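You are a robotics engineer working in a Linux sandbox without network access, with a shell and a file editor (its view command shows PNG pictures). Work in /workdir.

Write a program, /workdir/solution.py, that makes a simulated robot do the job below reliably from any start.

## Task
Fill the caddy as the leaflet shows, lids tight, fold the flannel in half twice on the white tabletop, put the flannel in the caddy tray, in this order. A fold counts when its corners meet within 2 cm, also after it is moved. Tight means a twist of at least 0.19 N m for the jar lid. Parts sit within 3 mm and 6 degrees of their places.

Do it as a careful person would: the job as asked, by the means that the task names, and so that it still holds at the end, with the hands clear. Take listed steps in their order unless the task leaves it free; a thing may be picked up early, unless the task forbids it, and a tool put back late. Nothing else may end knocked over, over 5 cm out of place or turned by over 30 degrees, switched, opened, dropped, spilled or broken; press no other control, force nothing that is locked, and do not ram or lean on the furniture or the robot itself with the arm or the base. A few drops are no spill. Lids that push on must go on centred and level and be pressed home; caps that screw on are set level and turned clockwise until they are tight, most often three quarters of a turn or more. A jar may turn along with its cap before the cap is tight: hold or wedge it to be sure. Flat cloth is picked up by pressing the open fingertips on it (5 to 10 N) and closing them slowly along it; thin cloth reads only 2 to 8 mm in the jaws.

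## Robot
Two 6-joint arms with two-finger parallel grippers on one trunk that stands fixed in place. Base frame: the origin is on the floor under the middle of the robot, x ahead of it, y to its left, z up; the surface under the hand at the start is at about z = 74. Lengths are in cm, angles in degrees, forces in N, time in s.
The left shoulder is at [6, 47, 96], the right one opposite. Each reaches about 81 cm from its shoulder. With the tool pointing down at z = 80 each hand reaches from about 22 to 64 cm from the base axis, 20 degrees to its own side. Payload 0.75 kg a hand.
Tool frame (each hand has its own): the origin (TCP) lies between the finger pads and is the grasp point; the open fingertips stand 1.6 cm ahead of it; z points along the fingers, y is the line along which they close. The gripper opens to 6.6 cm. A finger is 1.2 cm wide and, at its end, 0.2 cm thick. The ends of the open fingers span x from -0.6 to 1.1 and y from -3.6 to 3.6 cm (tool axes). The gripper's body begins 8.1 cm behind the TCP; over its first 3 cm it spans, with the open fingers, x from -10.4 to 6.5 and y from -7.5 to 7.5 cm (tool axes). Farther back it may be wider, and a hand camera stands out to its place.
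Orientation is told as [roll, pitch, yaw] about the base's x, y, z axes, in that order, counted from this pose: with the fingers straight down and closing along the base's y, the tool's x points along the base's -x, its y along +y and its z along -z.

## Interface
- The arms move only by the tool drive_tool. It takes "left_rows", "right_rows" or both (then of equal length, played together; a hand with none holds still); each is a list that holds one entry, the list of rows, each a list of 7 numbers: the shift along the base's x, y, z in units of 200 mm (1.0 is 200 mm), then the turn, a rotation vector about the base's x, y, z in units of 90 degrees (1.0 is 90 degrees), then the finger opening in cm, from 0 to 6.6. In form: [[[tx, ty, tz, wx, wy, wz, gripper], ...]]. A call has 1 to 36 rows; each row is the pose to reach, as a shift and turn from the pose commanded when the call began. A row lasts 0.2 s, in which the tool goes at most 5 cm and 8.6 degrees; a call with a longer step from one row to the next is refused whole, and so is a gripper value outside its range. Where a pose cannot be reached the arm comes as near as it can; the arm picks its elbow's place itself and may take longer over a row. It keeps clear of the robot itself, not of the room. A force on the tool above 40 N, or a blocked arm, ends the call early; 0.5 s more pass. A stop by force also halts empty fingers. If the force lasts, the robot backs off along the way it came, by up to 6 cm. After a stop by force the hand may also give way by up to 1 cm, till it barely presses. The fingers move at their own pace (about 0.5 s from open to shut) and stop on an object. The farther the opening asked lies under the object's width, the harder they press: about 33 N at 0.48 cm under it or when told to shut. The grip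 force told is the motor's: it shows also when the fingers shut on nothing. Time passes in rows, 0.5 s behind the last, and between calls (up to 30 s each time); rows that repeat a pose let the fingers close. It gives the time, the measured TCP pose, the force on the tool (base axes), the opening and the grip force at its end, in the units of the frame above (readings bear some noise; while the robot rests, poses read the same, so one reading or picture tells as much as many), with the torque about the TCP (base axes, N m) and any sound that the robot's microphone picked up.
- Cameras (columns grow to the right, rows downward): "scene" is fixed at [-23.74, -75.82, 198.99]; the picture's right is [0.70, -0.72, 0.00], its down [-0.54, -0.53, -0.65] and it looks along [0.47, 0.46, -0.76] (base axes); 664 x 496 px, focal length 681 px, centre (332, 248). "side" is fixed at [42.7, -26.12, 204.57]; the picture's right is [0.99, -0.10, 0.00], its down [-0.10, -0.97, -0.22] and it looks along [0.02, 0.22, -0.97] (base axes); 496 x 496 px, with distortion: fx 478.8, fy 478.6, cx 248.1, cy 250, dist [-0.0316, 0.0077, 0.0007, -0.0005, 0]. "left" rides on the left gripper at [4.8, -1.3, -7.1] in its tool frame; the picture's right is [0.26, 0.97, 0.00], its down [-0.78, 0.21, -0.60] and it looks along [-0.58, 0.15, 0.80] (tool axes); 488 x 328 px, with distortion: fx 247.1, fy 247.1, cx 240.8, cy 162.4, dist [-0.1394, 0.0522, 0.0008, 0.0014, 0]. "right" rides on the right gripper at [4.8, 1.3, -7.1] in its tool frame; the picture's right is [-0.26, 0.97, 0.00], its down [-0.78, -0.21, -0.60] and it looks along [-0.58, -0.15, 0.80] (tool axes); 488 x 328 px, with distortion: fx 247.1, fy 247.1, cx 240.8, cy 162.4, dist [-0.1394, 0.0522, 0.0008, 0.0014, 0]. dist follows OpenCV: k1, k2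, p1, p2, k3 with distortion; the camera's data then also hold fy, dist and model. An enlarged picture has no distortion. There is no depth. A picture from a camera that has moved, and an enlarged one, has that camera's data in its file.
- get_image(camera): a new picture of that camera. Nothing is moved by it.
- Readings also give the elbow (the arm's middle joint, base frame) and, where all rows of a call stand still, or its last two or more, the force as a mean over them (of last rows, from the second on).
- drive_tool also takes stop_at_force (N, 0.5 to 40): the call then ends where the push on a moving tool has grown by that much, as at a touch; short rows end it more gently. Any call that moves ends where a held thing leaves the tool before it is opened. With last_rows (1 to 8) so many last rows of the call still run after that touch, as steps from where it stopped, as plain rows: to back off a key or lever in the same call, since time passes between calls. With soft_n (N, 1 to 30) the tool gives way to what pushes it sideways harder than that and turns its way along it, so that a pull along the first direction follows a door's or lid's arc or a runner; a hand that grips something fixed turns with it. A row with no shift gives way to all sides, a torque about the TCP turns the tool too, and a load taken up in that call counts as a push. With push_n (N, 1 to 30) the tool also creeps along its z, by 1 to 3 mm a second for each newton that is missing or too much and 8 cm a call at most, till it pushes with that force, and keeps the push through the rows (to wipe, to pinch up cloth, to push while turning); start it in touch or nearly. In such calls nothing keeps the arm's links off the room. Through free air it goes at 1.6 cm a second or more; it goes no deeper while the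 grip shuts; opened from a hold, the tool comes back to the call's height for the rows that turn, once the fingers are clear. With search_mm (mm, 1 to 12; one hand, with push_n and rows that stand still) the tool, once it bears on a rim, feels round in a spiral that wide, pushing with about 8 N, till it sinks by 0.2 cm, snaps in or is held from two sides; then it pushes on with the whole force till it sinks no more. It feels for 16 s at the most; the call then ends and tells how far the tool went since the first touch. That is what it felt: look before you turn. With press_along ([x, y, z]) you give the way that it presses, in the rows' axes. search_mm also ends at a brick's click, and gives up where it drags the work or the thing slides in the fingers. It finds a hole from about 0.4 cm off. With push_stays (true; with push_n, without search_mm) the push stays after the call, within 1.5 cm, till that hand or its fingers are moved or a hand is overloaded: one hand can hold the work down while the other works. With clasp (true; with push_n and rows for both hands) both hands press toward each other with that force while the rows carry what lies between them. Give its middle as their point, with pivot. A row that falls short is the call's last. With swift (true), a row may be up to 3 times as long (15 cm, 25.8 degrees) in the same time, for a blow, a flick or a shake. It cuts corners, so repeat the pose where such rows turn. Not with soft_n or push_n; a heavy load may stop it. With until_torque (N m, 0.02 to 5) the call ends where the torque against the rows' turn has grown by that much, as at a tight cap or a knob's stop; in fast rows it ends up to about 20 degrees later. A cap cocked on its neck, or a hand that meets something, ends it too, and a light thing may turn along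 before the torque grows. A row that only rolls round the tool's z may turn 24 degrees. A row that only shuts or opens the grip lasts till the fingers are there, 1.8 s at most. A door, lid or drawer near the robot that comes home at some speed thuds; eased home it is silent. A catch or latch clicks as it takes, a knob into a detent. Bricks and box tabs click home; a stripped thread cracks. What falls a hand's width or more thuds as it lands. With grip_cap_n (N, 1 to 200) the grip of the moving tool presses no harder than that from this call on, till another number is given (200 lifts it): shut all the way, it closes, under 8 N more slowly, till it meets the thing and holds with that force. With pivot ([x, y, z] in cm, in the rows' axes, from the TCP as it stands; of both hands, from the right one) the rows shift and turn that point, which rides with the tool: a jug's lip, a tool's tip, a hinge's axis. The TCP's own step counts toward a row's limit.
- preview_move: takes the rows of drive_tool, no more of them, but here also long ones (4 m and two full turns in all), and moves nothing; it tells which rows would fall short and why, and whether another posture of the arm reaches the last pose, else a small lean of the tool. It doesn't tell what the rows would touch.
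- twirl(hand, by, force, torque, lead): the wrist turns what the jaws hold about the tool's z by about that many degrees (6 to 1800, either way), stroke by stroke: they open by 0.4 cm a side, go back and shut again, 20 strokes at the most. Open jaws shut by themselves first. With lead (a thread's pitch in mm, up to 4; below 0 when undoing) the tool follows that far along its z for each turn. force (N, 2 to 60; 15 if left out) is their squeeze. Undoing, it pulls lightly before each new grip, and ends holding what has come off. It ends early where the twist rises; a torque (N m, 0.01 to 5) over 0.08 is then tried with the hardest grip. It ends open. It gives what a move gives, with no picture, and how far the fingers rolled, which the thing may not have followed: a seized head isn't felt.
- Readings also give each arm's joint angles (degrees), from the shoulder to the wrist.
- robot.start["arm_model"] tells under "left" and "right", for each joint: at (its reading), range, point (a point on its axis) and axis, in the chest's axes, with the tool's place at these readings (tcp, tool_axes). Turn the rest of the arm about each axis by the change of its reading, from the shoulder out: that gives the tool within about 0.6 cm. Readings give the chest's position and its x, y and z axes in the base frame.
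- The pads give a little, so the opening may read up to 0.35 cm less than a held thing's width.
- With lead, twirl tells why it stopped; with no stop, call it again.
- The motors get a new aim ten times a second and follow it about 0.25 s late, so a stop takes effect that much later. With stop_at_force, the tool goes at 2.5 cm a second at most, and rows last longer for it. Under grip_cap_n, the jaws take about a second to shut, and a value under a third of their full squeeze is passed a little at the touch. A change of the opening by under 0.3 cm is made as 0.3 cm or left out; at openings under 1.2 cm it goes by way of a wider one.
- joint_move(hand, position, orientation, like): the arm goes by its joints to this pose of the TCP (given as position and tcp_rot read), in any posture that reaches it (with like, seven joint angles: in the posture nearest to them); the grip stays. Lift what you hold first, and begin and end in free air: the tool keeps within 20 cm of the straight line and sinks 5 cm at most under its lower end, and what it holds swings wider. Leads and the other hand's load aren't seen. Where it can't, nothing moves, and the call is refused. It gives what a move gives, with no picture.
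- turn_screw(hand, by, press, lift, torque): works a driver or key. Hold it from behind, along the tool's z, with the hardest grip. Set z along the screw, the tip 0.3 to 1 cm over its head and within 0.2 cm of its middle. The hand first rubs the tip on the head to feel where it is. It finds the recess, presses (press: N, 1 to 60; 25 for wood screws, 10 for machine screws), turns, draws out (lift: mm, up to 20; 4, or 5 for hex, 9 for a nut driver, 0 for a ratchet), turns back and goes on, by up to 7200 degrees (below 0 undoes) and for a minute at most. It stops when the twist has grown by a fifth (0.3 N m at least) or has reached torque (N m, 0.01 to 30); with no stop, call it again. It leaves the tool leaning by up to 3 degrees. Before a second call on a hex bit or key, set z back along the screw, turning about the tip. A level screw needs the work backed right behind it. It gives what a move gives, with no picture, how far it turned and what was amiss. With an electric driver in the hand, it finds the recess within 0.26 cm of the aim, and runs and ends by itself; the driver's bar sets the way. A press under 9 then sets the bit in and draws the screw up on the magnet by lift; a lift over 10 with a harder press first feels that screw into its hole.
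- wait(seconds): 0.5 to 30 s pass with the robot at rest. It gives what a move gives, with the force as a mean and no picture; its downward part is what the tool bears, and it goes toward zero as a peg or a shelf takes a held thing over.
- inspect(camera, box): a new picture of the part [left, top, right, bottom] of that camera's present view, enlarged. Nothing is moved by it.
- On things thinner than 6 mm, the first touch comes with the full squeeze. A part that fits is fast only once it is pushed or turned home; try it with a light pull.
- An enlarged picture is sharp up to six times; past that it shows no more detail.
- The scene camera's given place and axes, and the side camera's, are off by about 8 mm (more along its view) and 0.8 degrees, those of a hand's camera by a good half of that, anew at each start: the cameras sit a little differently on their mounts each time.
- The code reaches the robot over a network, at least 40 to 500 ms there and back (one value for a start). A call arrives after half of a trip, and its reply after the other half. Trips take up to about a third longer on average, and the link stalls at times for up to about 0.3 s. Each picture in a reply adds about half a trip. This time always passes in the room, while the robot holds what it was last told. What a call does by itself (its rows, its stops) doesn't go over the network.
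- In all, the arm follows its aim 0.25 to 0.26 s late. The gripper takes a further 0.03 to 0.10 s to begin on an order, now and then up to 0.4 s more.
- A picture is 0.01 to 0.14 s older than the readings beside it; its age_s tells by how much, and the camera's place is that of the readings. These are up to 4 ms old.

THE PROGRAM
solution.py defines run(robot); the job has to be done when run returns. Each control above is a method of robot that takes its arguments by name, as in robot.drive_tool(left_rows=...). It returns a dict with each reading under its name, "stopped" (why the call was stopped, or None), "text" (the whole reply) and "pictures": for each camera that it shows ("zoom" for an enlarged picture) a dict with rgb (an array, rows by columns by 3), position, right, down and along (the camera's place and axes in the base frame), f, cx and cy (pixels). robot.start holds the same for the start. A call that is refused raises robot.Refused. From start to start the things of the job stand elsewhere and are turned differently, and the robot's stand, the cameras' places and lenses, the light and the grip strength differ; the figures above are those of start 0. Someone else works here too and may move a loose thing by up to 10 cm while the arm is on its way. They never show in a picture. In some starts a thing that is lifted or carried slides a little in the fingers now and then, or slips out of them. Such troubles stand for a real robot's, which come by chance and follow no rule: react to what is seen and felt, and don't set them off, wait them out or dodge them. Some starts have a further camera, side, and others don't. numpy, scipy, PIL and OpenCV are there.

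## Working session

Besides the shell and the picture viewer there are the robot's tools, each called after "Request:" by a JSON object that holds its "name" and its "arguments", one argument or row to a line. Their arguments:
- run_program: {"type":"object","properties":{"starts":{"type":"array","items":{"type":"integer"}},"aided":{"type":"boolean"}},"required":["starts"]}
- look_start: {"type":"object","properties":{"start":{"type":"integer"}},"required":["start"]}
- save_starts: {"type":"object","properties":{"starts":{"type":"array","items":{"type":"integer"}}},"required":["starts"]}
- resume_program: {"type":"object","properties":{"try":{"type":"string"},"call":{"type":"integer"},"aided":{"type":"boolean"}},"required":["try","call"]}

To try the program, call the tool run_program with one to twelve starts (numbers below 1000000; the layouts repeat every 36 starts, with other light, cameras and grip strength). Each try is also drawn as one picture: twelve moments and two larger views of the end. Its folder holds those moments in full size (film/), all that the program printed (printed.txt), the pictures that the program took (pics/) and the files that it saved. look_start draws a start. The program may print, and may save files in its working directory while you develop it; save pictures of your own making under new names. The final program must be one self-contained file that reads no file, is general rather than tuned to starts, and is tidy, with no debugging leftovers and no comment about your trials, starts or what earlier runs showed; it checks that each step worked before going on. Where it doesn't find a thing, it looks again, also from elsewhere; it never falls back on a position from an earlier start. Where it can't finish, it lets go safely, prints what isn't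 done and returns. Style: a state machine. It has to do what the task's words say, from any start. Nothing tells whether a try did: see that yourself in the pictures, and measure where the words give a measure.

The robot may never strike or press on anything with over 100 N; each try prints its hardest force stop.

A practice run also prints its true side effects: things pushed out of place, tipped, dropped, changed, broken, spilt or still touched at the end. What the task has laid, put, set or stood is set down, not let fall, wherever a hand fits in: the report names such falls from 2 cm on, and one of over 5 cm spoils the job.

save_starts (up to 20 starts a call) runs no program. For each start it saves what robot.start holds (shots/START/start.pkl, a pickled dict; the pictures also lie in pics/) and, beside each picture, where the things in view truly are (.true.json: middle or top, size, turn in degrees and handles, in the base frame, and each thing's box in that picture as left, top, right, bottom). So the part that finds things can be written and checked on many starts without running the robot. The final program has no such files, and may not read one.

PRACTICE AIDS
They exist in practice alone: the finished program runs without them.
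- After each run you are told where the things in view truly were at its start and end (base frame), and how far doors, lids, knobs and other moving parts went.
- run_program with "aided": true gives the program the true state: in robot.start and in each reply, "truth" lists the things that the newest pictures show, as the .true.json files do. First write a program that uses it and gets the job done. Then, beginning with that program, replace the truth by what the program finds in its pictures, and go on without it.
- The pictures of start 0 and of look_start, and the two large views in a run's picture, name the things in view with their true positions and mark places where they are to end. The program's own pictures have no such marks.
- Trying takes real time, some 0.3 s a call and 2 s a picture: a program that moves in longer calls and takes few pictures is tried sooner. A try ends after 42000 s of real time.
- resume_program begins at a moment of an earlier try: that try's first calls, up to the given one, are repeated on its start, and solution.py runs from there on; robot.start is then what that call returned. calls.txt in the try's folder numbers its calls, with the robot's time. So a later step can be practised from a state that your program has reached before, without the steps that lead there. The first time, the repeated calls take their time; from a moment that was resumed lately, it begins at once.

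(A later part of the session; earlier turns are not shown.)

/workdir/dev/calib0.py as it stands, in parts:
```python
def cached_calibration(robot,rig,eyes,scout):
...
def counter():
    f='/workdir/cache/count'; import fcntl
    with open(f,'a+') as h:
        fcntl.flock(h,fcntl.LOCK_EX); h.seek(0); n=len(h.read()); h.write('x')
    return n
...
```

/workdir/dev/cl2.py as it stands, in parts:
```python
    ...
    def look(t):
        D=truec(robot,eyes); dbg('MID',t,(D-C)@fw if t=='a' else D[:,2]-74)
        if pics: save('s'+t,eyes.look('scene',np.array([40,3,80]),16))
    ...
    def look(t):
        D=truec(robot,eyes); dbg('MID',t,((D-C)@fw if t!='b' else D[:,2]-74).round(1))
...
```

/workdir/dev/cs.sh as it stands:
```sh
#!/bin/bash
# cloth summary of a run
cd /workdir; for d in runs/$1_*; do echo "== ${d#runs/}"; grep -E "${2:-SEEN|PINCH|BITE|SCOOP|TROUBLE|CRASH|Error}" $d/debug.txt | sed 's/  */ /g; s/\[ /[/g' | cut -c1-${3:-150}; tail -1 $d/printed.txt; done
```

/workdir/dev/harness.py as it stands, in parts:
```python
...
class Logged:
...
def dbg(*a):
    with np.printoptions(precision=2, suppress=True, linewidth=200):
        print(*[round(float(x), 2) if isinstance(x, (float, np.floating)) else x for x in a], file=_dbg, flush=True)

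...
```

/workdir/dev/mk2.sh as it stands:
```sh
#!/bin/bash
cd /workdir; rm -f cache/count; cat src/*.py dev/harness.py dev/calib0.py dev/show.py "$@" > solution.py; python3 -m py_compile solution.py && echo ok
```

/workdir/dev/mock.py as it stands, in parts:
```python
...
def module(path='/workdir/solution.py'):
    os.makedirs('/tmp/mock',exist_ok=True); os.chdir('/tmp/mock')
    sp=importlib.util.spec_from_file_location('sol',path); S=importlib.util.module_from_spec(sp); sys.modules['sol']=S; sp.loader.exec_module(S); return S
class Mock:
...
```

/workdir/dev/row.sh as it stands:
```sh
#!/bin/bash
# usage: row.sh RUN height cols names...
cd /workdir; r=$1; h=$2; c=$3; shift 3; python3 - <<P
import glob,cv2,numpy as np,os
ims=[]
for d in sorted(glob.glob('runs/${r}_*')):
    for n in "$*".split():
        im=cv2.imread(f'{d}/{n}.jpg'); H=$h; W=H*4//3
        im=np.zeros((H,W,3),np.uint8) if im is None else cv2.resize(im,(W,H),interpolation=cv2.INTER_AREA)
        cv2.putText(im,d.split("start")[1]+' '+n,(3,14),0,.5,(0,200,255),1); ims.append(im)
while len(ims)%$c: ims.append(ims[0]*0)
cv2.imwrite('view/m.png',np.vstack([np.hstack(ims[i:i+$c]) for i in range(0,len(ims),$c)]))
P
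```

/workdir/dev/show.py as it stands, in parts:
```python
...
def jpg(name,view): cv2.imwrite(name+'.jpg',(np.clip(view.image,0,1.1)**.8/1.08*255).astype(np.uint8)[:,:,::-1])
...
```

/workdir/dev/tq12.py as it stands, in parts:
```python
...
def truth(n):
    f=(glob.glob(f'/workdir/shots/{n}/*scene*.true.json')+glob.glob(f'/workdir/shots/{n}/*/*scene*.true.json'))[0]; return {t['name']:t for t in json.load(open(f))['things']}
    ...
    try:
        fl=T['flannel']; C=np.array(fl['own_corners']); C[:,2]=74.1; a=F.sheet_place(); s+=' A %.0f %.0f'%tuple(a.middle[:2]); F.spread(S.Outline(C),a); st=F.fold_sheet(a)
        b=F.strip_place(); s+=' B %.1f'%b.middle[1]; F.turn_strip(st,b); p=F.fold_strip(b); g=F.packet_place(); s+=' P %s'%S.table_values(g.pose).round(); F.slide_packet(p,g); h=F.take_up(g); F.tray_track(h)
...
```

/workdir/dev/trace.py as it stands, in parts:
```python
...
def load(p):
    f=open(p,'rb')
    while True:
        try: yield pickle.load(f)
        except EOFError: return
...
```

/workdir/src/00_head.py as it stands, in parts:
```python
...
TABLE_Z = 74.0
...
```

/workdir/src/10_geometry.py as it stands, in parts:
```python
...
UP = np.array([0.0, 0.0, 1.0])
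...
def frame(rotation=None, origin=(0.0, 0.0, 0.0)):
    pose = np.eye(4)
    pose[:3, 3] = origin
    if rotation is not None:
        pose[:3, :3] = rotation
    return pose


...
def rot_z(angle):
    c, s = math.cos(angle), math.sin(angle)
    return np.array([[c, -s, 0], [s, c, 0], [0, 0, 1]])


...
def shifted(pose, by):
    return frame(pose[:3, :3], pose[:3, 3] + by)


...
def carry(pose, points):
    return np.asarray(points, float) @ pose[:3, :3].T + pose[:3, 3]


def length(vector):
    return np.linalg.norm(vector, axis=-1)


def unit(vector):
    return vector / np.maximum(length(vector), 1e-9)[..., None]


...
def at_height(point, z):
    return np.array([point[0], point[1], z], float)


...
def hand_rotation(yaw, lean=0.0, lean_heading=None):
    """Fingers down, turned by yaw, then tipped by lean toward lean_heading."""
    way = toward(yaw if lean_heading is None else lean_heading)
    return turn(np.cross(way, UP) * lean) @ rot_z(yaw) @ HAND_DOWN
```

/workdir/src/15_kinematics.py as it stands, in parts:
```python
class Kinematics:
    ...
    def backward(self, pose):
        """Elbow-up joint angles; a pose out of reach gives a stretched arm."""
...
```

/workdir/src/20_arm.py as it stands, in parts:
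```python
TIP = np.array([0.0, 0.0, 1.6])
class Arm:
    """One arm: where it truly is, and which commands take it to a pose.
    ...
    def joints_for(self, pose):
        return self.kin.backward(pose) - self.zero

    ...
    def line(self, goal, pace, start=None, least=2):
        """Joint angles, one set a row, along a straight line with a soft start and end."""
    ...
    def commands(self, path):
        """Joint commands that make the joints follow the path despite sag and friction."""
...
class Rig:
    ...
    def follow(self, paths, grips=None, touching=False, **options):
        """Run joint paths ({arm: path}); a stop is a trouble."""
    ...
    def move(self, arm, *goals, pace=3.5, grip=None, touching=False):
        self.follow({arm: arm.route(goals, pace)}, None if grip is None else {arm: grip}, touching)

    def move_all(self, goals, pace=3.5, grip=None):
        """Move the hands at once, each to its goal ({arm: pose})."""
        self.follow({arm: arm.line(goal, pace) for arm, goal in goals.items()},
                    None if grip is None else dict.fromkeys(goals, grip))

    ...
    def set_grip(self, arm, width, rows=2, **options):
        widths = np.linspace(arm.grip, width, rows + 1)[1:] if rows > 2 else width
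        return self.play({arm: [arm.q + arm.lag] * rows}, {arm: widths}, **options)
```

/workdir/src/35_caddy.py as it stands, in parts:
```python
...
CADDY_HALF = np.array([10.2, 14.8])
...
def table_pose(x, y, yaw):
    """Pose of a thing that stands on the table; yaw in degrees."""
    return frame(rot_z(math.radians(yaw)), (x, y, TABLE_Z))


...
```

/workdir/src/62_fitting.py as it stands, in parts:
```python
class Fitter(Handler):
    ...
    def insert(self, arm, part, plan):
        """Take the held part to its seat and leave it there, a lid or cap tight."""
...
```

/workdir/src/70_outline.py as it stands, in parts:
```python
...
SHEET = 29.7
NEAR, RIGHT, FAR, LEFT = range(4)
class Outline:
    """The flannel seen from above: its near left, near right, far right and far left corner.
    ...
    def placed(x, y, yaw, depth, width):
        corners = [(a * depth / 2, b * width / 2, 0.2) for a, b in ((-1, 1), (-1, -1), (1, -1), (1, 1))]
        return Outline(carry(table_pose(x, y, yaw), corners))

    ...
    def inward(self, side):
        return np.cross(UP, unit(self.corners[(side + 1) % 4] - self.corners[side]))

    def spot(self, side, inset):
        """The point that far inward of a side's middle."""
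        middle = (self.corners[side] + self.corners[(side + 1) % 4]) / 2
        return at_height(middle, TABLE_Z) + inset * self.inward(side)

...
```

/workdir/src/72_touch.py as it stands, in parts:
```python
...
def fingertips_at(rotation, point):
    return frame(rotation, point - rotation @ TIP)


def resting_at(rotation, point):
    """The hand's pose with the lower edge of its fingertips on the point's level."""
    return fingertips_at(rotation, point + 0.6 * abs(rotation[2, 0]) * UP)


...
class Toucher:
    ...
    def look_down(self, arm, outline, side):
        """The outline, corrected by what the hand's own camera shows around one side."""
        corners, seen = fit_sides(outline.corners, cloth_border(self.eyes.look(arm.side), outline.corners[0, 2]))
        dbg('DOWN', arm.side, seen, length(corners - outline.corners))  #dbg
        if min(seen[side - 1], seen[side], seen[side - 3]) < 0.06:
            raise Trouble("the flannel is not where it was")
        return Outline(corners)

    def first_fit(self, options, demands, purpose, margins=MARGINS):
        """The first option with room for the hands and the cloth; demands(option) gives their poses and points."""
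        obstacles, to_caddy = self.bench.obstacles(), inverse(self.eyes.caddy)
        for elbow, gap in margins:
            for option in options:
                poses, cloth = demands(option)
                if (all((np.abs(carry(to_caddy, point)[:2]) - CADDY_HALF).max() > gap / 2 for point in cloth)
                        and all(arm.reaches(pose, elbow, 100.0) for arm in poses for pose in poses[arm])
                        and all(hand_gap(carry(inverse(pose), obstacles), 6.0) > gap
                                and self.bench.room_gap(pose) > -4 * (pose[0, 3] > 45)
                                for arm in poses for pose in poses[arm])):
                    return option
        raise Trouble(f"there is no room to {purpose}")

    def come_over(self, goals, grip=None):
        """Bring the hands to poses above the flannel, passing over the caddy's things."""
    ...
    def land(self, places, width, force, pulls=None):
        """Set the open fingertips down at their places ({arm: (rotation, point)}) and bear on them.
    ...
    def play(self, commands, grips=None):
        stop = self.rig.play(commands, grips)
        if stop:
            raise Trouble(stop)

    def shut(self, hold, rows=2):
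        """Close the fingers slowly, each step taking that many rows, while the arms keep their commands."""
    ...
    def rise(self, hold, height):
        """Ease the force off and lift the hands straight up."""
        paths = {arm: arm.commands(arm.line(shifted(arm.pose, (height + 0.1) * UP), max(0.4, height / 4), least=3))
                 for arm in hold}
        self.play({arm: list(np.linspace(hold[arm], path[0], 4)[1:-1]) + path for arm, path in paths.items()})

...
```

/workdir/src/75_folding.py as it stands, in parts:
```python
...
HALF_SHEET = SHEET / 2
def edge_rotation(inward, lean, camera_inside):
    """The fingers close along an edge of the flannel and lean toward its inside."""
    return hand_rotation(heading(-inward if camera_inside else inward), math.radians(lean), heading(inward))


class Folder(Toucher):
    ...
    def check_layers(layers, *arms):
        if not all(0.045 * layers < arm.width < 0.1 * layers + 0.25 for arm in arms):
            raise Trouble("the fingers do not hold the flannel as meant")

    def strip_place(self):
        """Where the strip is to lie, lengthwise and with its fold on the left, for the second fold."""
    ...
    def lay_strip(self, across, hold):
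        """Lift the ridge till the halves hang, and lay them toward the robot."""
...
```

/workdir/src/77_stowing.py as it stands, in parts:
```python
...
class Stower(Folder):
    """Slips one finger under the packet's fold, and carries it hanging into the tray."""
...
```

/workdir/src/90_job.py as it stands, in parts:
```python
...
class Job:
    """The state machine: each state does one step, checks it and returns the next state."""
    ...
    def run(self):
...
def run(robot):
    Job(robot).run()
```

```bash
cd /workdir; cat > dev/f2.py <<'E'
def tcorn(me):
    me.eyes.look('scene'); return np.array(me.rig.robot.truth['flannel']['own_corners'])
class Spy:
    def __init__(s,me,tag):
        s.me=me; s.T=T=tcorn(me); i=np.argsort(T[:,0]); n,f=sorted(i[:2],key=lambda k:-T[k,2]),sorted(i[2:],key=lambda k:-T[k,2]); s.o=[*n,*f]; s.k=0
        s.log=['%s d %.2f'%(tag,(T[s.o[0]]+T[s.o[2]]-T[s.o[1]]-T[s.o[3]])[0]/2)]; s.mid=T.mean(0)
    def __call__(s,name,pic=True):
        L,R=s.me.rig.arms; C=tcorn(s.me); D=(C-s.T)[s.o]; s.k+=1
        if name=='hang': s.log.append('hang %.2f/%.2f z%s y%s'%(L.width,R.width,(C-C.mean(0))[s.o,2].round(1),(C-C.mean(0))[s.o,1].round(1)))
        elif name=='end':
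            s.log.append('END %.2f x%s y%s'%(length(C[:,None]-C).max(),(C-C.mean(0))[s.o,0].round(1),(C-C.mean(0))[s.o,1].round(1))); dbg('F2',' | '.join(s.log).replace('. ','.0 '))
        else: s.log.append('%s %.2f/%.2f u%s'%(name,L.width,R.width,D[:,0].round(1))+(' at %.1f'%(L.tip-s.mid)[0] if s.k==1 else ''))
        if pic: jpg('b%d'%s.k,s.me.eyes.look('right'))
def spy_tent(me,label):
    if label=='HANG': me.spy('hang')
def start_fold(self,strip,tag):
    rig,(left,right)=self.rig,self.rig.arms; sides={left:NEAR,right:FAR}
    self.come_over({arm:resting_at(edge_rotation(strip.inward(side),22,True),strip.spot(side,1.0)+13*UP) for arm,side in sides.items()},Arm.OPEN)
    seen={arm:self.look_down(arm,strip,side) for arm,side in sides.items()}; across=unit(seen[left].inward(NEAR)-seen[right].inward(FAR)); edge=seen[right].spot(FAR,0.0); self.spy=Spy(self,tag)
    hold,_=self.land({left:(edge_rotation(across,self.PINCH_LEAN,True),seen[left].spot(NEAR,3.0)-0.1*UP)},Arm.OPEN,7.0); self.shut(hold); self.spy('L')
    return across,edge,hold
def drive(raw,fold):
    robot=Logged(raw); job=Job(robot); cached_calibration(robot,job.rig,job.eyes,job.scout); job.calibrated=True; job.to_do=[]; job.TRIES=1; F=job.folder; k=counter()
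    def fs(strip):
        try: return fold(F,strip,k)
        finally:
            if hasattr(F,'spy'): F.spy('end',False)
    F.fold_strip=fs; job.stow=lambda:None; job.give_up=lambda:None; job.run()
E
cat > dev/exp62.py <<'E'
def zipper(self,strip,k):
    rig,(L,R)=self.rig,self.rig.arms; kind=('slide','chew')[k%2]
    across,edge,hold=start_fold(self,strip,kind); foot=edge+((L.tip-edge)@across)*across
    self.rise(hold,0.2); rig.move(L,fingertips_at(edge_rotation(across,41,True),L.tip+0.3*UP),pace=1.0)
    def at(d): return resting_at(edge_rotation(-across,np.interp(d,(3.4,9),(40,30)),True),foot+d*across+0.55*UP)
    rig.move(R,at(3.4)@frame(None,-5*UP),pace=2.0,grip=5.0); rig.move(R,at(3.4),pace=.7); rig.follow({R:R.line(at(3.4),1.0,least=3)}); self.shut({R:R.q+R.lag},1); self.spy('b')
    if kind=='slide':
        rig.set_grip(R,1.0,3); rig.set_grip(R,1.0,2); ds=np.linspace(3.4,9,16)[1:]; rig.play({R:R.commands([R.joints_for(at(d)) for d in ds])}); self.spy('s'); self.shut({R:R.q+R.lag},1)
    else:
        for d in np.linspace(3.4,9,6)[1:]:
            c=R.commands(R.line(at(d),1.0,least=3)); h=R.q+R.lag
            rig.play({R:[h]*2+c+c[-1:]*4},{R:[2.0]*5+[1.4,.8,0,0]})
        self.spy('s')
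    self.spy('e'); self.check_layers(4,L,R); self.PINCH_LEAN,self.SLOPE,self.HIGHER,self.BITES=36,0,0.3,((9,28),)
    return self.lay_strip(across,{L:L.q+L.lag})
def main(raw): drive(raw,zipper)
E
dev/mk2.sh dev/f2.py dev/exp62.py
```

```text
ok
```

Request:
{"name": "run_program", "arguments": {
  "starts": [33,105,141,177],
  "aided": true
}}

```text
start 33: the program ran to its end; ended at 222 s after 100 calls; force stops 0; side effects: none; picture: runs/081_start33/film.png
truly, at the start (base frame, cm): caddy middle [46.9, -31.0, 75.5], turned 70.0 degrees; soaking jar middle [32.6, 28.0, 76.8], turned -9.0 degrees; ring sieve middle [32.9, 40.0, 76.3], turned 20.0 degrees; silver wash bottle middle [48.6, 54.4, 78.5], turned 135.0 degrees; eye loupe middle [44.2, 34.2, 76.2], turned -122.0 degrees; ring brush middle [26.3, 32.2, 78.5], turned -59.0 degrees; jar lid middle [54.0, 41.6, 74.7], turned 42.0 degrees; bottle cap middle [50.0, 23.3, 75.0], turned -127.0 degrees; flannel middle [47.0, 6.3, 74.2], its own corners [[30.8, 19.1, 74.1], [33.7, -9.3, 74.3], [63.2, -6.6, 74.1], [60.5, 21.9, 74.1]], 97% lying open; white tabletop top [56.2, 7.5, 74.0], turned -90.0 degrees; caddy tray top [42.6, -29.5, 74.8], turned 70.0 degrees
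truly, at the end (base frame, cm): caddy middle [46.9, -31.0, 75.5], turned 70.0 degrees; soaking jar middle [32.6, 28.0, 76.8], turned -9.0 degrees; ring sieve middle [32.9, 40.0, 76.3], turned 20.0 degrees; silver wash bottle middle [48.6, 54.4, 78.5], turned 135.0 degrees; eye loupe middle [44.2, 34.2, 76.2], turned -122.0 degrees; ring brush middle [26.3, 32.2, 78.5], turned -59.0 degrees; jar lid middle [54.0, 41.6, 74.7], turned 42.0 degrees; bottle cap middle [50.0, 23.3, 75.0], turned -127.0 degrees; flannel middle [34.4, 2.7, 74.4], its own corners [[42.4, -4.1, 74.3], [42.2, -3.5, 74.1], [40.0, -5.0, 74.1], [40.8, -4.8, 74.4]], 27% lying open; white tabletop top [56.2, 7.5, 74.0], turned -90.0 degrees; caddy tray top [42.6, -29.5, 74.8], turned 70.0 degrees

start 105: the program ran to its end; ended at 200 s after 89 calls; force stops 0; side effects: none; picture: runs/081_start105/film.png
truly, at the start (base frame, cm): caddy middle [46.9, -31.1, 75.5], turned 70.0 degrees; soaking jar middle [32.6, 27.9, 76.8], turned -9.0 degrees; ring sieve middle [32.9, 40.0, 76.3], turned 20.0 degrees; silver wash bottle middle [48.6, 54.3, 78.5], turned 135.0 degrees; eye loupe middle [44.2, 34.2, 76.2], turned -122.0 degrees; ring brush middle [26.3, 32.2, 78.5], turned -59.0 degrees; jar lid middle [54.0, 41.6, 74.7], turned 42.0 degrees; bottle cap middle [50.0, 23.3, 75.0], turned -127.0 degrees; flannel middle [47.0, 6.3, 74.2], its own corners [[30.8, 19.1, 74.1], [33.6, -9.3, 74.3], [63.2, -6.6, 74.1], [60.5, 21.9, 74.1]], 97% lying open; white tabletop top [56.2, 7.5, 74.0], turned -90.0 degrees; caddy tray top [42.6, -29.5, 74.8], turned 70.0 degrees
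truly, at the end (base frame, cm): caddy middle [46.9, -31.1, 75.5], turned 70.0 degrees; soaking jar middle [32.6, 27.9, 76.8], turned -9.0 degrees; ring sieve middle [32.9, 40.0, 76.3], turned 20.0 degrees; silver wash bottle middle [48.6, 54.3, 78.5], turned 135.0 degrees; eye loupe middle [44.2, 34.2, 76.2], turned -122.0 degrees; ring brush middle [26.3, 32.2, 78.5], turned -59.0 degrees; jar lid middle [54.0, 41.6, 74.7], turned 42.0 degrees; bottle cap middle [50.0, 23.3, 75.0], turned -127.0 degrees; flannel middle [33.9, 2.3, 74.5], its own corners [[40.4, -5.2, 74.3], [40.3, -4.6, 74.2], [39.2, -5.4, 74.1], [40.3, -5.7, 74.5]], 26% lying open; white tabletop top [56.2, 7.5, 74.0], turned -90.0 degrees; caddy tray top [42.6, -29.5, 74.8], turned 70.0 degrees

start 141: the program ran to its end; ended at 232 s after 99 calls; force stops 0; side effects: none; picture: runs/081_start141/film.png
truly, at the start (base frame, cm): caddy middle [46.9, -31.1, 75.5], turned 70.0 degrees; soaking jar middle [32.6, 27.9, 76.8], turned -9.0 degrees; ring sieve middle [32.9, 40.0, 76.3], turned 20.0 degrees; silver wash bottle middle [48.6, 54.3, 78.5], turned 135.0 degrees; eye loupe middle [44.2, 34.2, 76.2], turned -122.0 degrees; ring brush middle [26.3, 32.2, 78.5], turned -59.0 degrees; jar lid middle [54.0, 41.6, 74.7], turned 42.0 degrees; bottle cap middle [50.0, 23.3, 75.0], turned -127.0 degrees; flannel middle [47.0, 6.3, 74.2], its own corners [[30.8, 19.1, 74.1], [33.6, -9.3, 74.3], [63.2, -6.6, 74.1], [60.5, 21.9, 74.1]], 97% lying open; white tabletop top [56.2, 7.5, 74.0], turned -90.0 degrees; caddy tray top [42.6, -29.5, 74.8], turned 70.0 degrees
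truly, at the end (base frame, cm): caddy middle [46.9, -31.1, 75.5], turned 70.0 degrees; soaking jar middle [32.6, 27.9, 76.8], turned -9.0 degrees; ring sieve middle [32.9, 40.0, 76.3], turned 20.0 degrees; silver wash bottle middle [48.6, 54.3, 78.5], turned 135.0 degrees; eye loupe middle [44.2, 34.2, 76.2], turned -122.0 degrees; ring brush middle [26.3, 32.2, 78.5], turned -59.0 degrees; jar lid middle [54.0, 41.6, 74.7], turned 42.0 degrees; bottle cap middle [50.0, 23.3, 75.0], turned -127.0 degrees; flannel middle [34.7, 3.0, 74.4], its own corners [[42.5, -3.5, 74.2], [42.4, -3.4, 74.1], [40.7, -4.2, 74.1], [41.8, -4.2, 74.4]], 26% lying open; white tabletop top [56.2, 7.5, 74.0], turned -90.0 degrees; caddy tray top [42.6, -29.5, 74.8], turned 70.0 degrees

start 177: the program ran to its end; ended at 219 s after 114 calls; force stops 0; side effects: none; picture: runs/081_start177/film.png
truly, at the start (base frame, cm): caddy middle [46.9, -31.1, 75.5], turned 70.0 degrees; soaking jar middle [32.6, 27.9, 76.8], turned -9.0 degrees; ring sieve middle [32.9, 40.0, 76.3], turned 20.0 degrees; silver wash bottle middle [48.6, 54.3, 78.5], turned 135.0 degrees; eye loupe middle [44.2, 34.2, 76.2], turned -122.0 degrees; ring brush middle [26.3, 32.2, 78.5], turned -59.0 degrees; jar lid middle [54.0, 41.6, 74.7], turned 42.0 degrees; bottle cap middle [50.0, 23.3, 75.0], turned -127.0 degrees; flannel middle [47.0, 6.3, 74.2], its own corners [[30.8, 19.1, 74.1], [33.6, -9.3, 74.3], [63.2, -6.6, 74.1], [60.5, 21.9, 74.1]], 97% lying open; white tabletop top [56.2, 7.5, 74.0], turned -90.0 degrees; caddy tray top [42.6, -29.5, 74.8], turned 70.0 degrees
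truly, at the end (base frame, cm): caddy middle [46.9, -31.1, 75.5], turned 70.0 degrees; soaking jar middle [32.6, 27.9, 76.8], turned -9.0 degrees; ring sieve middle [32.9, 40.0, 76.3], turned 20.0 degrees; silver wash bottle middle [48.6, 54.3, 78.5], turned 135.0 degrees; eye loupe middle [44.2, 34.2, 76.2], turned -122.0 degrees; ring brush middle [26.3, 32.2, 78.5], turned -59.0 degrees; jar lid middle [54.0, 41.6, 74.7], turned 42.0 degrees; bottle cap middle [50.0, 23.3, 75.0], turned -127.0 degrees; flannel middle [33.8, 2.3, 74.5], its own corners [[40.3, -5.2, 74.1], [42.5, -2.8, 74.3], [40.4, -4.5, 74.1], [40.5, -5.4, 74.2]], 27% lying open; white tabletop top [56.2, 7.5, 74.0], turned -90.0 degrees; caddy tray top [42.6, -29.5, 74.8], turned 70.0 degrees
```

```bash
cd /workdir; dev/cs.sh 081 'F2|TROUBLE|CRASH|Error' 420; dev/row.sh 081 200 5 b1 b2 b3 b4 b5
```

```text
== 081_start105
F2 slide d 0.20 | L 0.31/6.61 u[0.9 0.7 -0.6 -0.7] at 0.4 | b 0.31/0.28 u[3.4 3.3 -2.9 -2.8] | s 0.31/1.04 u[3.2 3.3 -3.6 -3.6] | e 0.31/0.34 u[4.5 5.2 -4.3 -4.2] | hang 0.31/0.34 z[0.2 -0.2 0.2 -0.1] y[-0.7 0.3 -0.1 0.4] | END 1.36 x[-0.8 0.2 0.2 0.4] y[-0.2 0.6 -0.5 0.0 ]
== 081_start141
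F2 chew d 0.10 | L 0.35/6.60 u[1.1 1.0 -0.4 -0.5] at 0.5 | b 0.35/0.29 u[2.0 1.2 -1.6 -1.6] | s 0.35/0.40 u[3.5 3.3 -3.5 -2.9] | e 0.35/0.40 u[3.5 3.3 -3.5 -2.9] | hang 0.35/0.37 z[0.4 -0.5 0.6 -0.5] y[-0.1 0.4 -0.5 0.3] | END 1.93 x[-1.1 0.5 -0.1 0.6] y[-0.4 0.4 -0.4 0.3]
== 081_start177
F2 slide d 0.20 | L 0.76/6.59 u[0.7 0.5 -0.6 -0.7] at 0.1 | b 0.42/0.29 u[3.3 2.0 -3.2 -3.2] | s 0.42/0.99 u[3.1 1.9 -3.9 -3.9] | e 0.42/0.36 u[4.4 3.1 -4.4 -4.3] | hang 0.42/0.36 z[0.1 -1.8 0.9 0.7] y[-0.3 1.2 -0.7 -0.3] | END 3.28 x[-0.5 1.6 -0.4 -0.6] y[-0.0 1.7 -0.9 -0.7]
== 081_start33
F2 chew d 0.15 | L 0.36/6.57 u[0.6 0.8 -0.4 -0.6] at 0.1 | b 0.36/0.43 u[1.9 1.8 -1.9 -1.8] | s 0.36/0.35 u[4.7 3.3 -4.6 -2.9] | e 0.36/0.35 u[4.7 3.3 -4.6 -2.9] | hang 0.36/0.35 z[0.9 -1.0 1.1 -0.9] y[-0.8 0.4 -0.2 0.4] | END 2.66 x[-1.3 0.9 -0.5 1.1] y[-0.7 0.8 -0.5 0.2]
```

View /workdir/view/m.png

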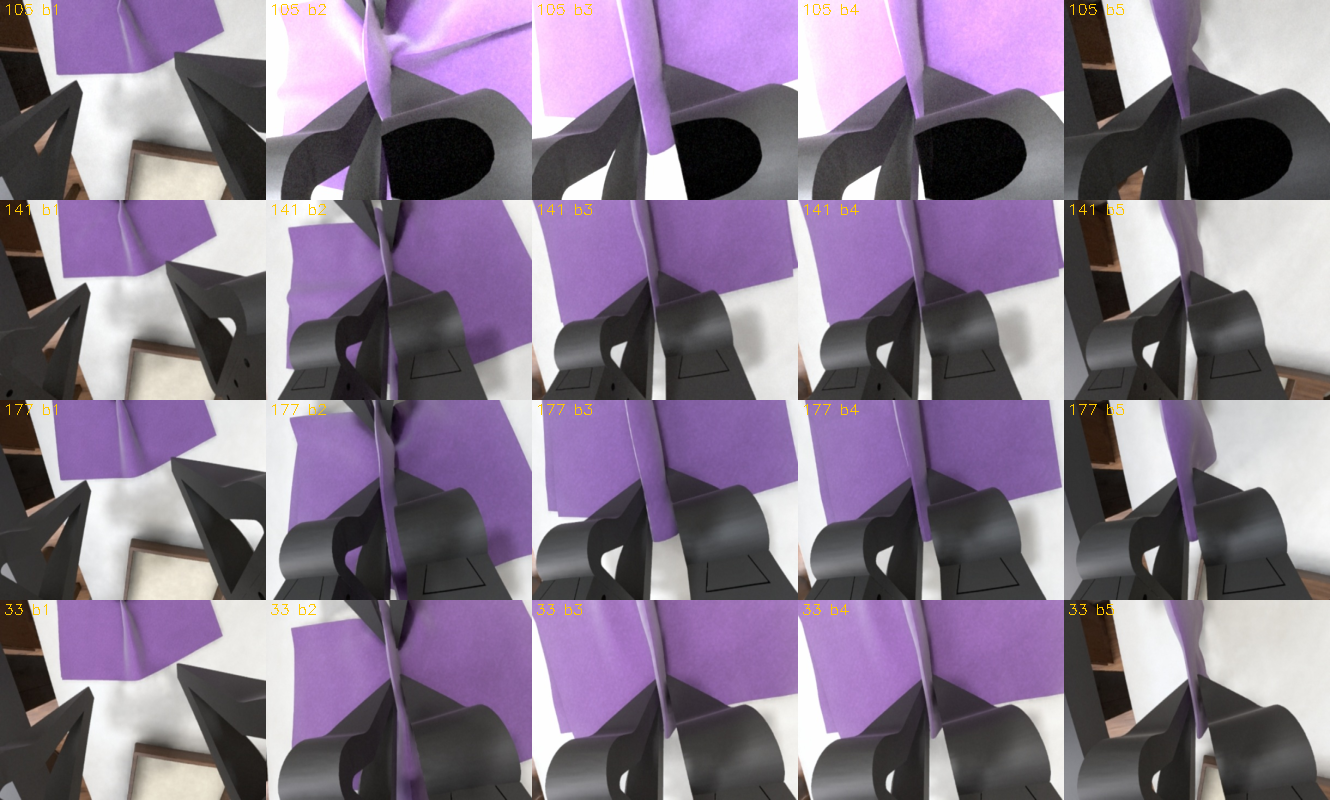

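```bash
cd /workdir
cat dev/mock.py | head -50; cat src/15_kinematics.py; grep -n "def hand_gap" -B12 -A14 src/*.py | cut -d- -f3- | cut -c1-160; grep -n "def room_gap" -A12 src/50_bench.py
```

```text
"""kinematics-only stand-in for the robot: catches reach and row errors offline"""
import sys,os,math,numpy as np,importlib.util
sys.path.insert(0,'/workdir/dev'); import common
from scipy.spatial.transform import Rotation as Ro
BOXES=np.array([[[-10.4,-3,-13],[0,3,-8.1]],[[-2.5,-7.5,-11.5],[2.5,7.5,-8.1]],[[0,-3.5,-11],[6.8,3.5,-6.3]],[[-2,-5,-8.1],[2,5,-3]],[[-3.5,-3.5,-20],[3.5,3.5,-11]]])
PTS=np.vstack([lo+(hi-lo)*np.stack(np.meshgrid(*[np.linspace(0,1,6)]*3),-1).reshape(-1,3) for lo,hi in BOXES])
def module(path='/workdir/solution.py'):
    os.makedirs('/tmp/mock',exist_ok=True); os.chdir('/tmp/mock')
    sp=importlib.util.spec_from_file_location('sol',path); S=importlib.util.module_from_spec(sp); sys.modules['sol']=S; sp.loader.exec_module(S); return S
class Mock:
    class Refused(Exception): pass
    def __init__(self,S,n=33):
        self.S=S; self.start=common.start(n); self.rig=S.Rig(self); self.P={a.side:a.pose for a in self.rig.arms}; self.g={'left':6.6,'right':6.6}; self.worst={}
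    def reply(self,text=''):
        r={'stopped':None,'text':text,'pictures':{}}
        for s,P in self.P.items():
            r[s+'_position']=list(P[:3,3]); r[s+'_tcp_rot']=list(Ro.from_matrix(P[:3,:3]@self.S.HAND_DOWN.T).as_euler('xyz',degrees=True)); r[s+'_grip_width']=self.g[s]; r[s+'_contact_force']=[0,0,0]; r[s+'_moment']=[0,0,0]
        return r
    def drive_tool(self,**kw):
        S=self.S
        tr={a.side:[self.P[a.side]] for a in self.rig.arms}
        for a in self.rig.arms:
            rows=kw.get(a.side+'_rows')
            if not rows: continue
            base=self.P[a.side]
            for r in rows[0]:
                P=S.frame(S.turn(np.array(r[3:6])*math.pi/2)@base[:3,:3],base[:3,3]+20*np.array(r[:3])); q=a.kin.backward(P)
                tr[a.side].append(P)
                if np.any(q<a.kin.low) or np.any(q>a.kin.high) or q[2]<math.radians(34): print('REACH',a.side,P[:3,3].round(1),np.degrees(q).round())
            self.P[a.side]=P; self.g[a.side]=r[6]
        worst=9
        for k in range(max(map(len,tr.values()))):
            A,B=(t[min(k,len(t)-1)] for t in tr.values())
            for P,Q in ((A,B),(B,A)):
                p=S.carry(S.inverse(P)@Q,PTS); d=min(np.linalg.norm(np.maximum(np.maximum(lo-p,p-hi),0),axis=1).min() for lo,hi in BOXES)
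                if d<worst: worst,where=d,(A[:3,3].round(1),B[:3,3].round(1))
        if worst<.8: print('HANDS',round(worst,1),where)
        return self.reply()
class Kinematics:
    """A six-joint arm: waist, shoulder, elbow and a roll-pitch-roll wrist."""

    FLANGE = np.array([[0.0, 0.0, 1.0], [0.0, 1.0, 0.0], [-1.0, 0.0, 0.0]])

    def __init__(self, model, chest):
        points = np.array(model["point"])
        self.shoulder = points[1] + chest
        upper = points[3] - points[1]
        self.upper = length(upper)
        self.bend = math.atan2(length(upper[:2]), upper[2]) - math.radians(model["at"][1])
        self.fore = length(points[5] - points[3])
        self.hand = length(np.array(model["tcp"]) - points[5])
        limits = np.radians(np.delete(model["range"], 2, axis=0))
        self.low, self.high = limits[:, 0], limits[:, 1]

    def chain(self, q):
        """The tool's pose, the joints' axes and a point on each axis."""
        waist = rot_z(q[0])
        elbow = self.shoulder + waist @ rot_y(q[1] + self.bend)[:, 2] * self.upper
        forearm = waist @ rot_y(q[1] + q[2] - math.pi / 2)
        wrist = elbow + forearm[:, 0] * self.fore
        hand = forearm @ rot_x(q[3]) @ rot_y(q[4])
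        pose = frame(hand @ rot_x(q[5]) @ self.FLANGE, wrist + hand[:, 0] * self.hand)
        axes = np.array([UP, waist[:, 1], waist[:, 1], forearm[:, 0], hand[:, 1], hand[:, 0]])
        return pose, axes, np.array([self.shoulder, self.shoulder, elbow, wrist, wrist, wrist])

    def forward(self, q):
        return self.chain(q)[0]

    def backward(self, pose):
        """Elbow-up joint angles; a pose out of reach gives a stretched arm."""
        wrist = pose[:3, 3] - pose[:3, 2] * self.hand - self.shoulder
        span = min(length(wrist), self.upper + self.fore - 1e-6)
        rise = math.atan2(length(wrist[:2]), wrist[2])
        a, b = self.upper, self.fore
        at_shoulder = math.acos(np.clip((a * a + span * span - b * b) / (2 * a * span), -1, 1))
        at_elbow = math.acos(np.clip((span * span - a * a - b * b) / (2 * a * b), -1, 1))
        q = [heading(wrist), rise - at_shoulder - self.bend, at_elbow + self.bend]
        w = (rot_z(q[0]) @ rot_y(q[1] + q[2] - math.pi / 2)).T @ pose[:3, :3] @ self.FLANGE.T
        return np.array(q + [math.atan2(w[1, 0], -w[2, 0]), math.acos(np.clip(w[0, 0], -1, 1)),
                             math.atan2(w[0, 1], w[0, 2])])

    def torques(self, q, force, point=None):
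        """Joint torques (N m) from a force (N) at a point of the hand."""
        pose, axes, pivots = self.chain(q)
        point = pose[:3, 3] if point is None else point
        return (axes * np.cross((point - pivots) / 100, force)).sum(1)
# Where each part's foot belongs, in the caddy's frame.
SEATS = {part: np.array([*HOLES[hole][:2], HOLE_FLOOR + rise]) for part, hole, rise in (
    (JAR, "jar", 0.0), (SIEVE, "jar", 0.4), (LID, "jar", 4.5), (BOTTLE, "bottle", 0.0),
    (CAP, "bottle", 7.7), (LOUPE, "loupe", 0.0), (BRUSH, "brush", 0.0))}

# The gripper's body and its camera as boxes (tool axes): lowest x, highest x, half width, front z.
HAND_BOXES = ((-10.4, 6.5, 7.5, -8.1), (2.5, 6.8, 3.7, -6.0))
HAND_CORNERS = np.array([(x, side * y, z) for x, y, z in ((-10.4, 4, -8.1), (6.8, 4, -6), (-3, 7.5, -8.1),
                                                         (3, 7.5, -8.1), (0, 4, 1.6)) for side in (-1, 1)])
PLATFORM_EDGE, PLATFORM_TOP = 17.5, 84.0


src/50_bench.py:15:def hand_gap(points, width):
    """How far the hand, open that wide, stays from points given in its own frame."""
    x, y, z = points[:, 0], np.abs(points[:, 1]), points[:, 2]
    low, high, thick = (np.interp(-z, -FINGER[:, 0], FINGER[:, k]) for k in (1, 2, 3))
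    boxes = ((low, high, width / 2 + thick, FINGER[0, 0]), *HAND_BOXES)
    return min(np.max([a - x, x - b, y - half, z - front], axis=0).min(initial=9.0) for a, b, half, front in boxes)


class Bench:
    """The parts' places, and a map of where the tabletop is bare or covered by the flannel."""

    STEP = 0.4

    def __init__(self, eyes):
        self.eyes = eyes
55:    def room_gap(self, pose):
56-        """How far the hand stays inside the space above the things, and clear of the robot's platform."""
57-        x, y, z = carry(pose, HAND_CORNERS).T
58-        return min((self.far[0] + 0.3 * (z - TABLE_Z) - x).min() + 1.0, (self.far[1] - y).min() + 1.0,
59-                   np.maximum(x - PLATFORM_EDGE, z - PLATFORM_TOP).min())
60-
61-    def chart(self, view):
62-        """Enter what a picture shows of the tabletop, where it shows it best."""
63-        uv = view.project(self.grid)
64-        sight = self.grid - view.eye
65-        sharpness = ((sample(view.clear, uv) > 0.99) * (unit(sight) @ view.pose[:3, 2] > 0.6)
66-                     * np.abs(sight[..., 2]) / length(sight) ** 2)
67-        better = sharpness > self.sharpness
```

```bash
cd /workdir; grep -n "^FINGER" -B2 -A3 src/*.py | cut -c1-200; cat > dev/tq14.py <<'E'
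import sys,json,glob; sys.path.insert(0,'/workdir/dev')
from mock import *
S=module(); m=Mock(S); L,R=m.rig.arms; rad=math.radians
print(np.degrees(R.kin.low).round(),np.degrees(R.kin.high).round(),R.kin.shoulder,R.kin.hand,R.kin.upper,R.kin.fore)
def rot(hd,lean,roll): return S.hand_rotation(rad(hd)+math.pi/2,rad(lean),rad(hd))@S.rot_z(rad(roll))
for yc in (3,12):
  for arm,hd,y in ((R,90,yc-5.4),(L,-90,yc+5.4)):
    sg=1 if arm is R else -1
    for cam in (0,180):
        s='%s yc%d cam%3d '%(arm.side[0],yc,cam)
        for th,x,z,lean in ((0,33,0.3,58),(45,35,8,70),(90,42,12,75),(135,50,7,65),(170,53,1,54)):
            Rm=rot(hd+sg*8*math.cos(rad(th)),lean,cam+sg*th); q=np.degrees(arm.kin.backward(S.fingertips_at(Rm,np.array([x,y,74+z])))); s+=' | %3.0f %4.0f %3.0f %4.0f'%tuple(q[2:])
            if th==90: s+=' cz%+.0f'%Rm[2,0]
        print(s)
def truth(n):
    f=(glob.glob(f'/workdir/shots/{n}/*scene*.true.json')+glob.glob(f'/workdir/shots/{n}/*/*scene*.true.json'))[0]; return {t['name']:t for t in json.load(open(f))['things']}
o=[]
for n in range(36):
    c=truth(n)['caddy']; P=S.carry(S.table_pose(*c['centre'][:2],c['yaw']),[(a*S.CADDY_HALF[0],b*S.CADDY_HALF[1],0) for a in(-1,1) for b in(-1,1)]); k=P[:,1].argmax(); o.append((P[k,1],n,P[k,0]))
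print(' '.join('%d:(%.0f,%.0f)'%(n,x,y) for y,n,x in sorted(o)))
E
python3 dev/tq14.py
```

```text
src/40_eyes.py-2-
src/40_eyes.py-3-# Sections of a finger from its tip backward: z, lowest and highest x, thickness along y (tool axes).
src/40_eyes.py:4:FINGER = np.array([(1.6, -0.6, 0.62, 0.25), (-3.2, -1.0, 1.65, 2.4), (-4.3, -1.5, 2.2, 3.4), (-6.4, -1.5, 2.2, 4.2)])
src/40_eyes.py-5-
src/40_eyes.py-6-
src/40_eyes.py-7-def finger_points(width):
[-175. -104.    2. -175. -105. -175.] [175.  70. 178. 175. 126. 175.] [  5.99 -47.01  96.  ] 19.9829627432971 30.582988735569977 30.002188253525773
r yc3 cam  0  | 106  104  47  122 | 109  108  56  167 | 100  107  57 -141 cz-1 |  82   94  47  -81 |  69   77  40  -29
r yc3 cam180  | 106  104  47  -58 | 109  108  56  -13 | 100  107  57   39 cz+1 |  82   94  47   99 |  69   77  40  151
l yc3 cam  0  | 115 -102  51   65 | 117 -104  61   18 | 108 -103  63  -35 cz+1 |  91  -94  52  -93 |  80  -81  43 -141
l yc3 cam180  | 115 -102  51 -115 | 117 -104  61 -162 | 108 -103  63  145 cz-1 |  91  -94  52   87 |  80  -81  43   39
r yc12 cam  0  |  89  101  40  136 |  92  109  48  176 |  84  109  49 -133 cz-1 |  63   89  40  -66 |  44   63  38   -5
r yc12 cam180  |  89  101  40  -44 |  92  109  48   -4 |  84  109  49   47 cz+1 |  63   89  40  114 |  44   63  38  175
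l yc12 cam  0  | 125  -94  56   73 | 125  -93  67   23 | 115  -94  70  -32 cz+1 |  99  -88  59  -88 |  89  -80  49 -132
l yc12 cam180  | 125  -94  56 -107 | 125  -93  67 -157 | 115  -94  70  148 cz-1 |  99  -88  59   92 |  89  -80  49   48
16:(37,-21) 26:(62,-20) 11:(59,-20) 20:(49,-18) 17:(58,-18) 1:(31,-18) 27:(46,-16) 33:(36,-16) 15:(55,-16) 25:(52,-16) 4:(34,-16) 9:(33,-15) 18:(54,-15) 30:(38,-14) 34:(29,-14) 23:(55,-14) 13:(59,-14) 29:(53,-14) 0:(54,-14) 10:(32,-14) 8:(53,-13) 28:(36,-13) 7:(37,-13) 21:(46,-13) 31:(30,-13) 19:(32,-13) 22:(50,-12) 12:(45,-12) 32:(47,-12) 35:(31,-12) 3:(38,-12) 6:(46,-12) 2:(41,-11) 5:(30,-10) 14:(31,-8) 24:(27,-7)
```

```bash
cd /workdir; sed -i 's/arm.reaches(pose, elbow, 100.0)/arm.reaches(pose, elbow, 125.0)/' src/72_touch.py; cat > dev/exp63.py <<'E'
def clamp_rotation(inward,along,lean,roll):
    E=edge_rotation(inward,lean,True); return E@rot_z(np.sign(E[:,1]@along)*math.radians(roll-90))
def lower_tip_at(rotation,point,width):
    return fingertips_at(rotation,point+width/2*rotation[:,1]*np.sign(rotation[2,1]))
def page_poses(inward,along,first,last,n=28):
    P=[]
    for th in np.linspace(0,math.pi,n):
        f=(1-math.cos(th))/2; p=first+(last-first)*f+0.36*length(last-first)*math.sin(th)*UP
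        P.append(fingertips_at(clamp_rotation(inward,along,58-7*f+20*math.sin(th),165*th/math.pi),p))
    return P
G=4.5; DEEP=2.0
def page_place(self):
    def demands(goal):
        al=goal.inward(RIGHT); P={}
        for arm,side in zip(self.rig.arms,(NEAR,FAR)):
            i=goal.inward(side); a,b=(goal.spot(side,DEEP)+s*(HALF_SHEET-G)*al+1.5*UP for s in(-1,1)); T=page_poses(i,al,a,b,7); P[arm]=T+[shifted(T[0],-3.5*i),shifted(T[-1],-3.5*i)]
        return P,goal.border
    g=self.first_fit([Outline.placed(x,y,-90,HALF_SHEET,SHEET) for y in self.LINES+.5 for x in (41,39.5)],demands,'turn'); return g
def page(self,strip,k):
    rig,(L,R)=self.rig,self.rig.arms; g,c=((4.5,2.0),(4.5,3.0),(6.0,2.0),(6.0,3.0))[k%4]; sides={L:NEAR,R:FAR}; al=strip.inward(RIGHT); W=4.0
    ins={a:strip.inward(s) for a,s in sides.items()}; ends={L:strip.corners[[1,0]],R:strip.corners[[2,3]]}
    spot={a:at_height(ends[a][0],TABLE_Z)+g*al for a in sides}; goal={a:at_height(ends[a][1],TABLE_Z)-g*al for a in sides}; rot={a:edge_rotation(ins[a],22,True) for a in sides}
    self.come_over({a:resting_at(rot[a],spot[a]+1.5*ins[a]+13*UP) for a in sides},6.6); spy=self.spy=Spy(self,'g%.1f c%.1f y%.1f'%(g,c,strip.middle[1]))
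    hold,t=self.land({a:(rot[a],spot[a]+1.8*ins[a]+0.1*UP) for a in sides},6.6,5.5)
    ws=np.repeat(np.arange(6.6-.33,6.6-c-.01,-.33),2); self.play({a:[hold[a]]*(len(ws)+1) for a in sides},dict.fromkeys(sides,ws)); spy('g'); self.rise(hold,5.0)
    cr={a:clamp_rotation(ins[a],al,58,0) for a in sides}; at=lambda a,d,h,w:lower_tip_at(cr[a],spot[a]+d*ins[a]+h*UP,w)
    rig.move_all({a:at(a,-1.5,7,W) for a in sides},3.0,W); rig.move_all({a:at(a,-1.2,.5,W) for a in sides},1.5); rig.follow({a:a.line(at(a,-1.0,.45,W),1,least=3) for a in sides}); spy('m')
    rig.move_all({a:at(a,DEEP,.45,W) for a in sides},.7); ws=np.linspace(W,0,9)[1:]
    cm={a:a.commands([a.joints_for(at(a,DEEP,1.9-1.45*w/W,w)) for w in ws]) for a in sides}
    if rig.play({a:x+x[-1:]*2 for a,x in cm.items()},dict.fromkeys(sides,ws)): self.shut({a:x[-1] for a,x in cm.items()})
    spy('c'); T={a:page_poses(ins[a],al,spot[a]+DEEP*ins[a]+1.9*UP,goal[a]-c/2*al+DEEP*ins[a]+1.3*UP) for a in sides}
    rig.follow({a:[a.joints_for(p) for p in T[a][:15]] for a in sides}); jpg('s1',self.eyes.look('scene',strip.middle+5*UP,16)); rig.follow({a:[a.joints_for(p) for p in T[a][15:]+T[a][-1:]] for a in sides}); spy('t'); jpg('s2',self.eyes.look('scene',strip.middle+7*al,12))
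    out=lambda a,w,d:shifted(lower_tip_at(T[a][-1][:3,:3],carry(T[a][-1],TIP)-.5*min(w,1)*UP,w),-d*ins[a]); st=[(.8,0),(1.6,0),(1.6,0),(1.6,.5),(1.6,1.2),(1.6,2),(1.6,2.8),(1.6,3.5)]
    rig.play({a:a.commands([a.joints_for(out(a,*s)) for s in st]) for a in sides},dict.fromkeys(sides,[s[0] for s in st])); rig.move_all({a:shifted(a.pose,9*UP) for a in sides},2.0)
    rig.move_all({a:fingertips_at(rot[a],goal[a]-4*al-2*ins[a]+17*UP) for a in sides},3.0,6.6); jpg('s3',self.eyes.look('scene',strip.middle+7*al,12))
    m=strip.middle+7*al; return Outline.placed(m[0],m[1],0,HALF_SHEET,HALF_SHEET)
Stower.strip_place=page_place
def main(raw): drive(raw,page)
E
dev/mk2.sh dev/f2.py dev/exp63.py; cat > dev/tq15.py <<'E'
import sys,json,glob; sys.path.insert(0,'/workdir/dev')
from mock import *
S=module(); S.dbg=S.jpg=lambda *a:None; S.Spy=lambda *a:(lambda *b:None)
def truth(n):
    f=(glob.glob(f'/workdir/shots/{n}/*scene*.true.json')+glob.glob(f'/workdir/shots/{n}/*/*scene*.true.json'))[0]; return {t['name']:t for t in json.load(open(f))['things']}
for n in map(int,sys.argv[1:]):
    m=Mock(S); J=S.Job(m); c=truth(n)['caddy']; J.eyes.caddy=S.table_pose(*c['centre'][:2],c['yaw']); J.bench.seated=list(S.PARTS); F=J.folder; J.eyes.look=lambda *a:None
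    try: b=F.strip_place(); print(n,b.middle,b.corners[:,:2].round().ravel()); S.page(F,b,0)
    except S.Trouble as e: print(n,'!!',e)
E
python3 dev/tq15.py 33 24 14 6 5 2>&1 | tail -20; grep -n "def look" -A22 src/40_eyes.py | head -40
```

```text
ok
33 !! there is no room to turn
24 !! there is no room to turn
14 !! there is no room to turn
6 !! there is no room to turn
5 !! there is no room to turn
37:    def look(self, camera, at=None, radius=0.0):
38-        """A new picture; given a point and a radius, enlarged to show that ball."""
39-        box = None if at is None else self.box(camera, at, radius)
40-        if box:
41-            picture = self.rig.robot.inspect(camera=camera, box=box)["pictures"]["zoom"]
42-        else:
43-            picture = self.rig.robot.get_image(camera=camera)["pictures"][camera]
44-        arm = self.arms.get(camera)
45-        if arm:
46-            arm.q = arm.kin.backward(given_pose(picture) @ inverse(arm.given_mount))
47-        view = View(picture, self.camera_pose(camera), self.white[camera])
48-        if arm:
49-            for finger in finger_points(arm.width):
50-                view.hide(carry(arm.pose, finger))
51-        return view
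52-
53-    def box(self, camera, at, radius):
54-        lens = self.lenses[camera]
55-        local = carry(inverse(self.camera_pose(camera)), at)
56-        half = max(lens.focal[0] * radius / max(local[2], 1.0), lens.size[1] / 12)
57-        if half > 0.45 * lens.size[1]:
58-            return None
59-        middle = np.clip(lens.image_of(local), half, lens.size - half)
```

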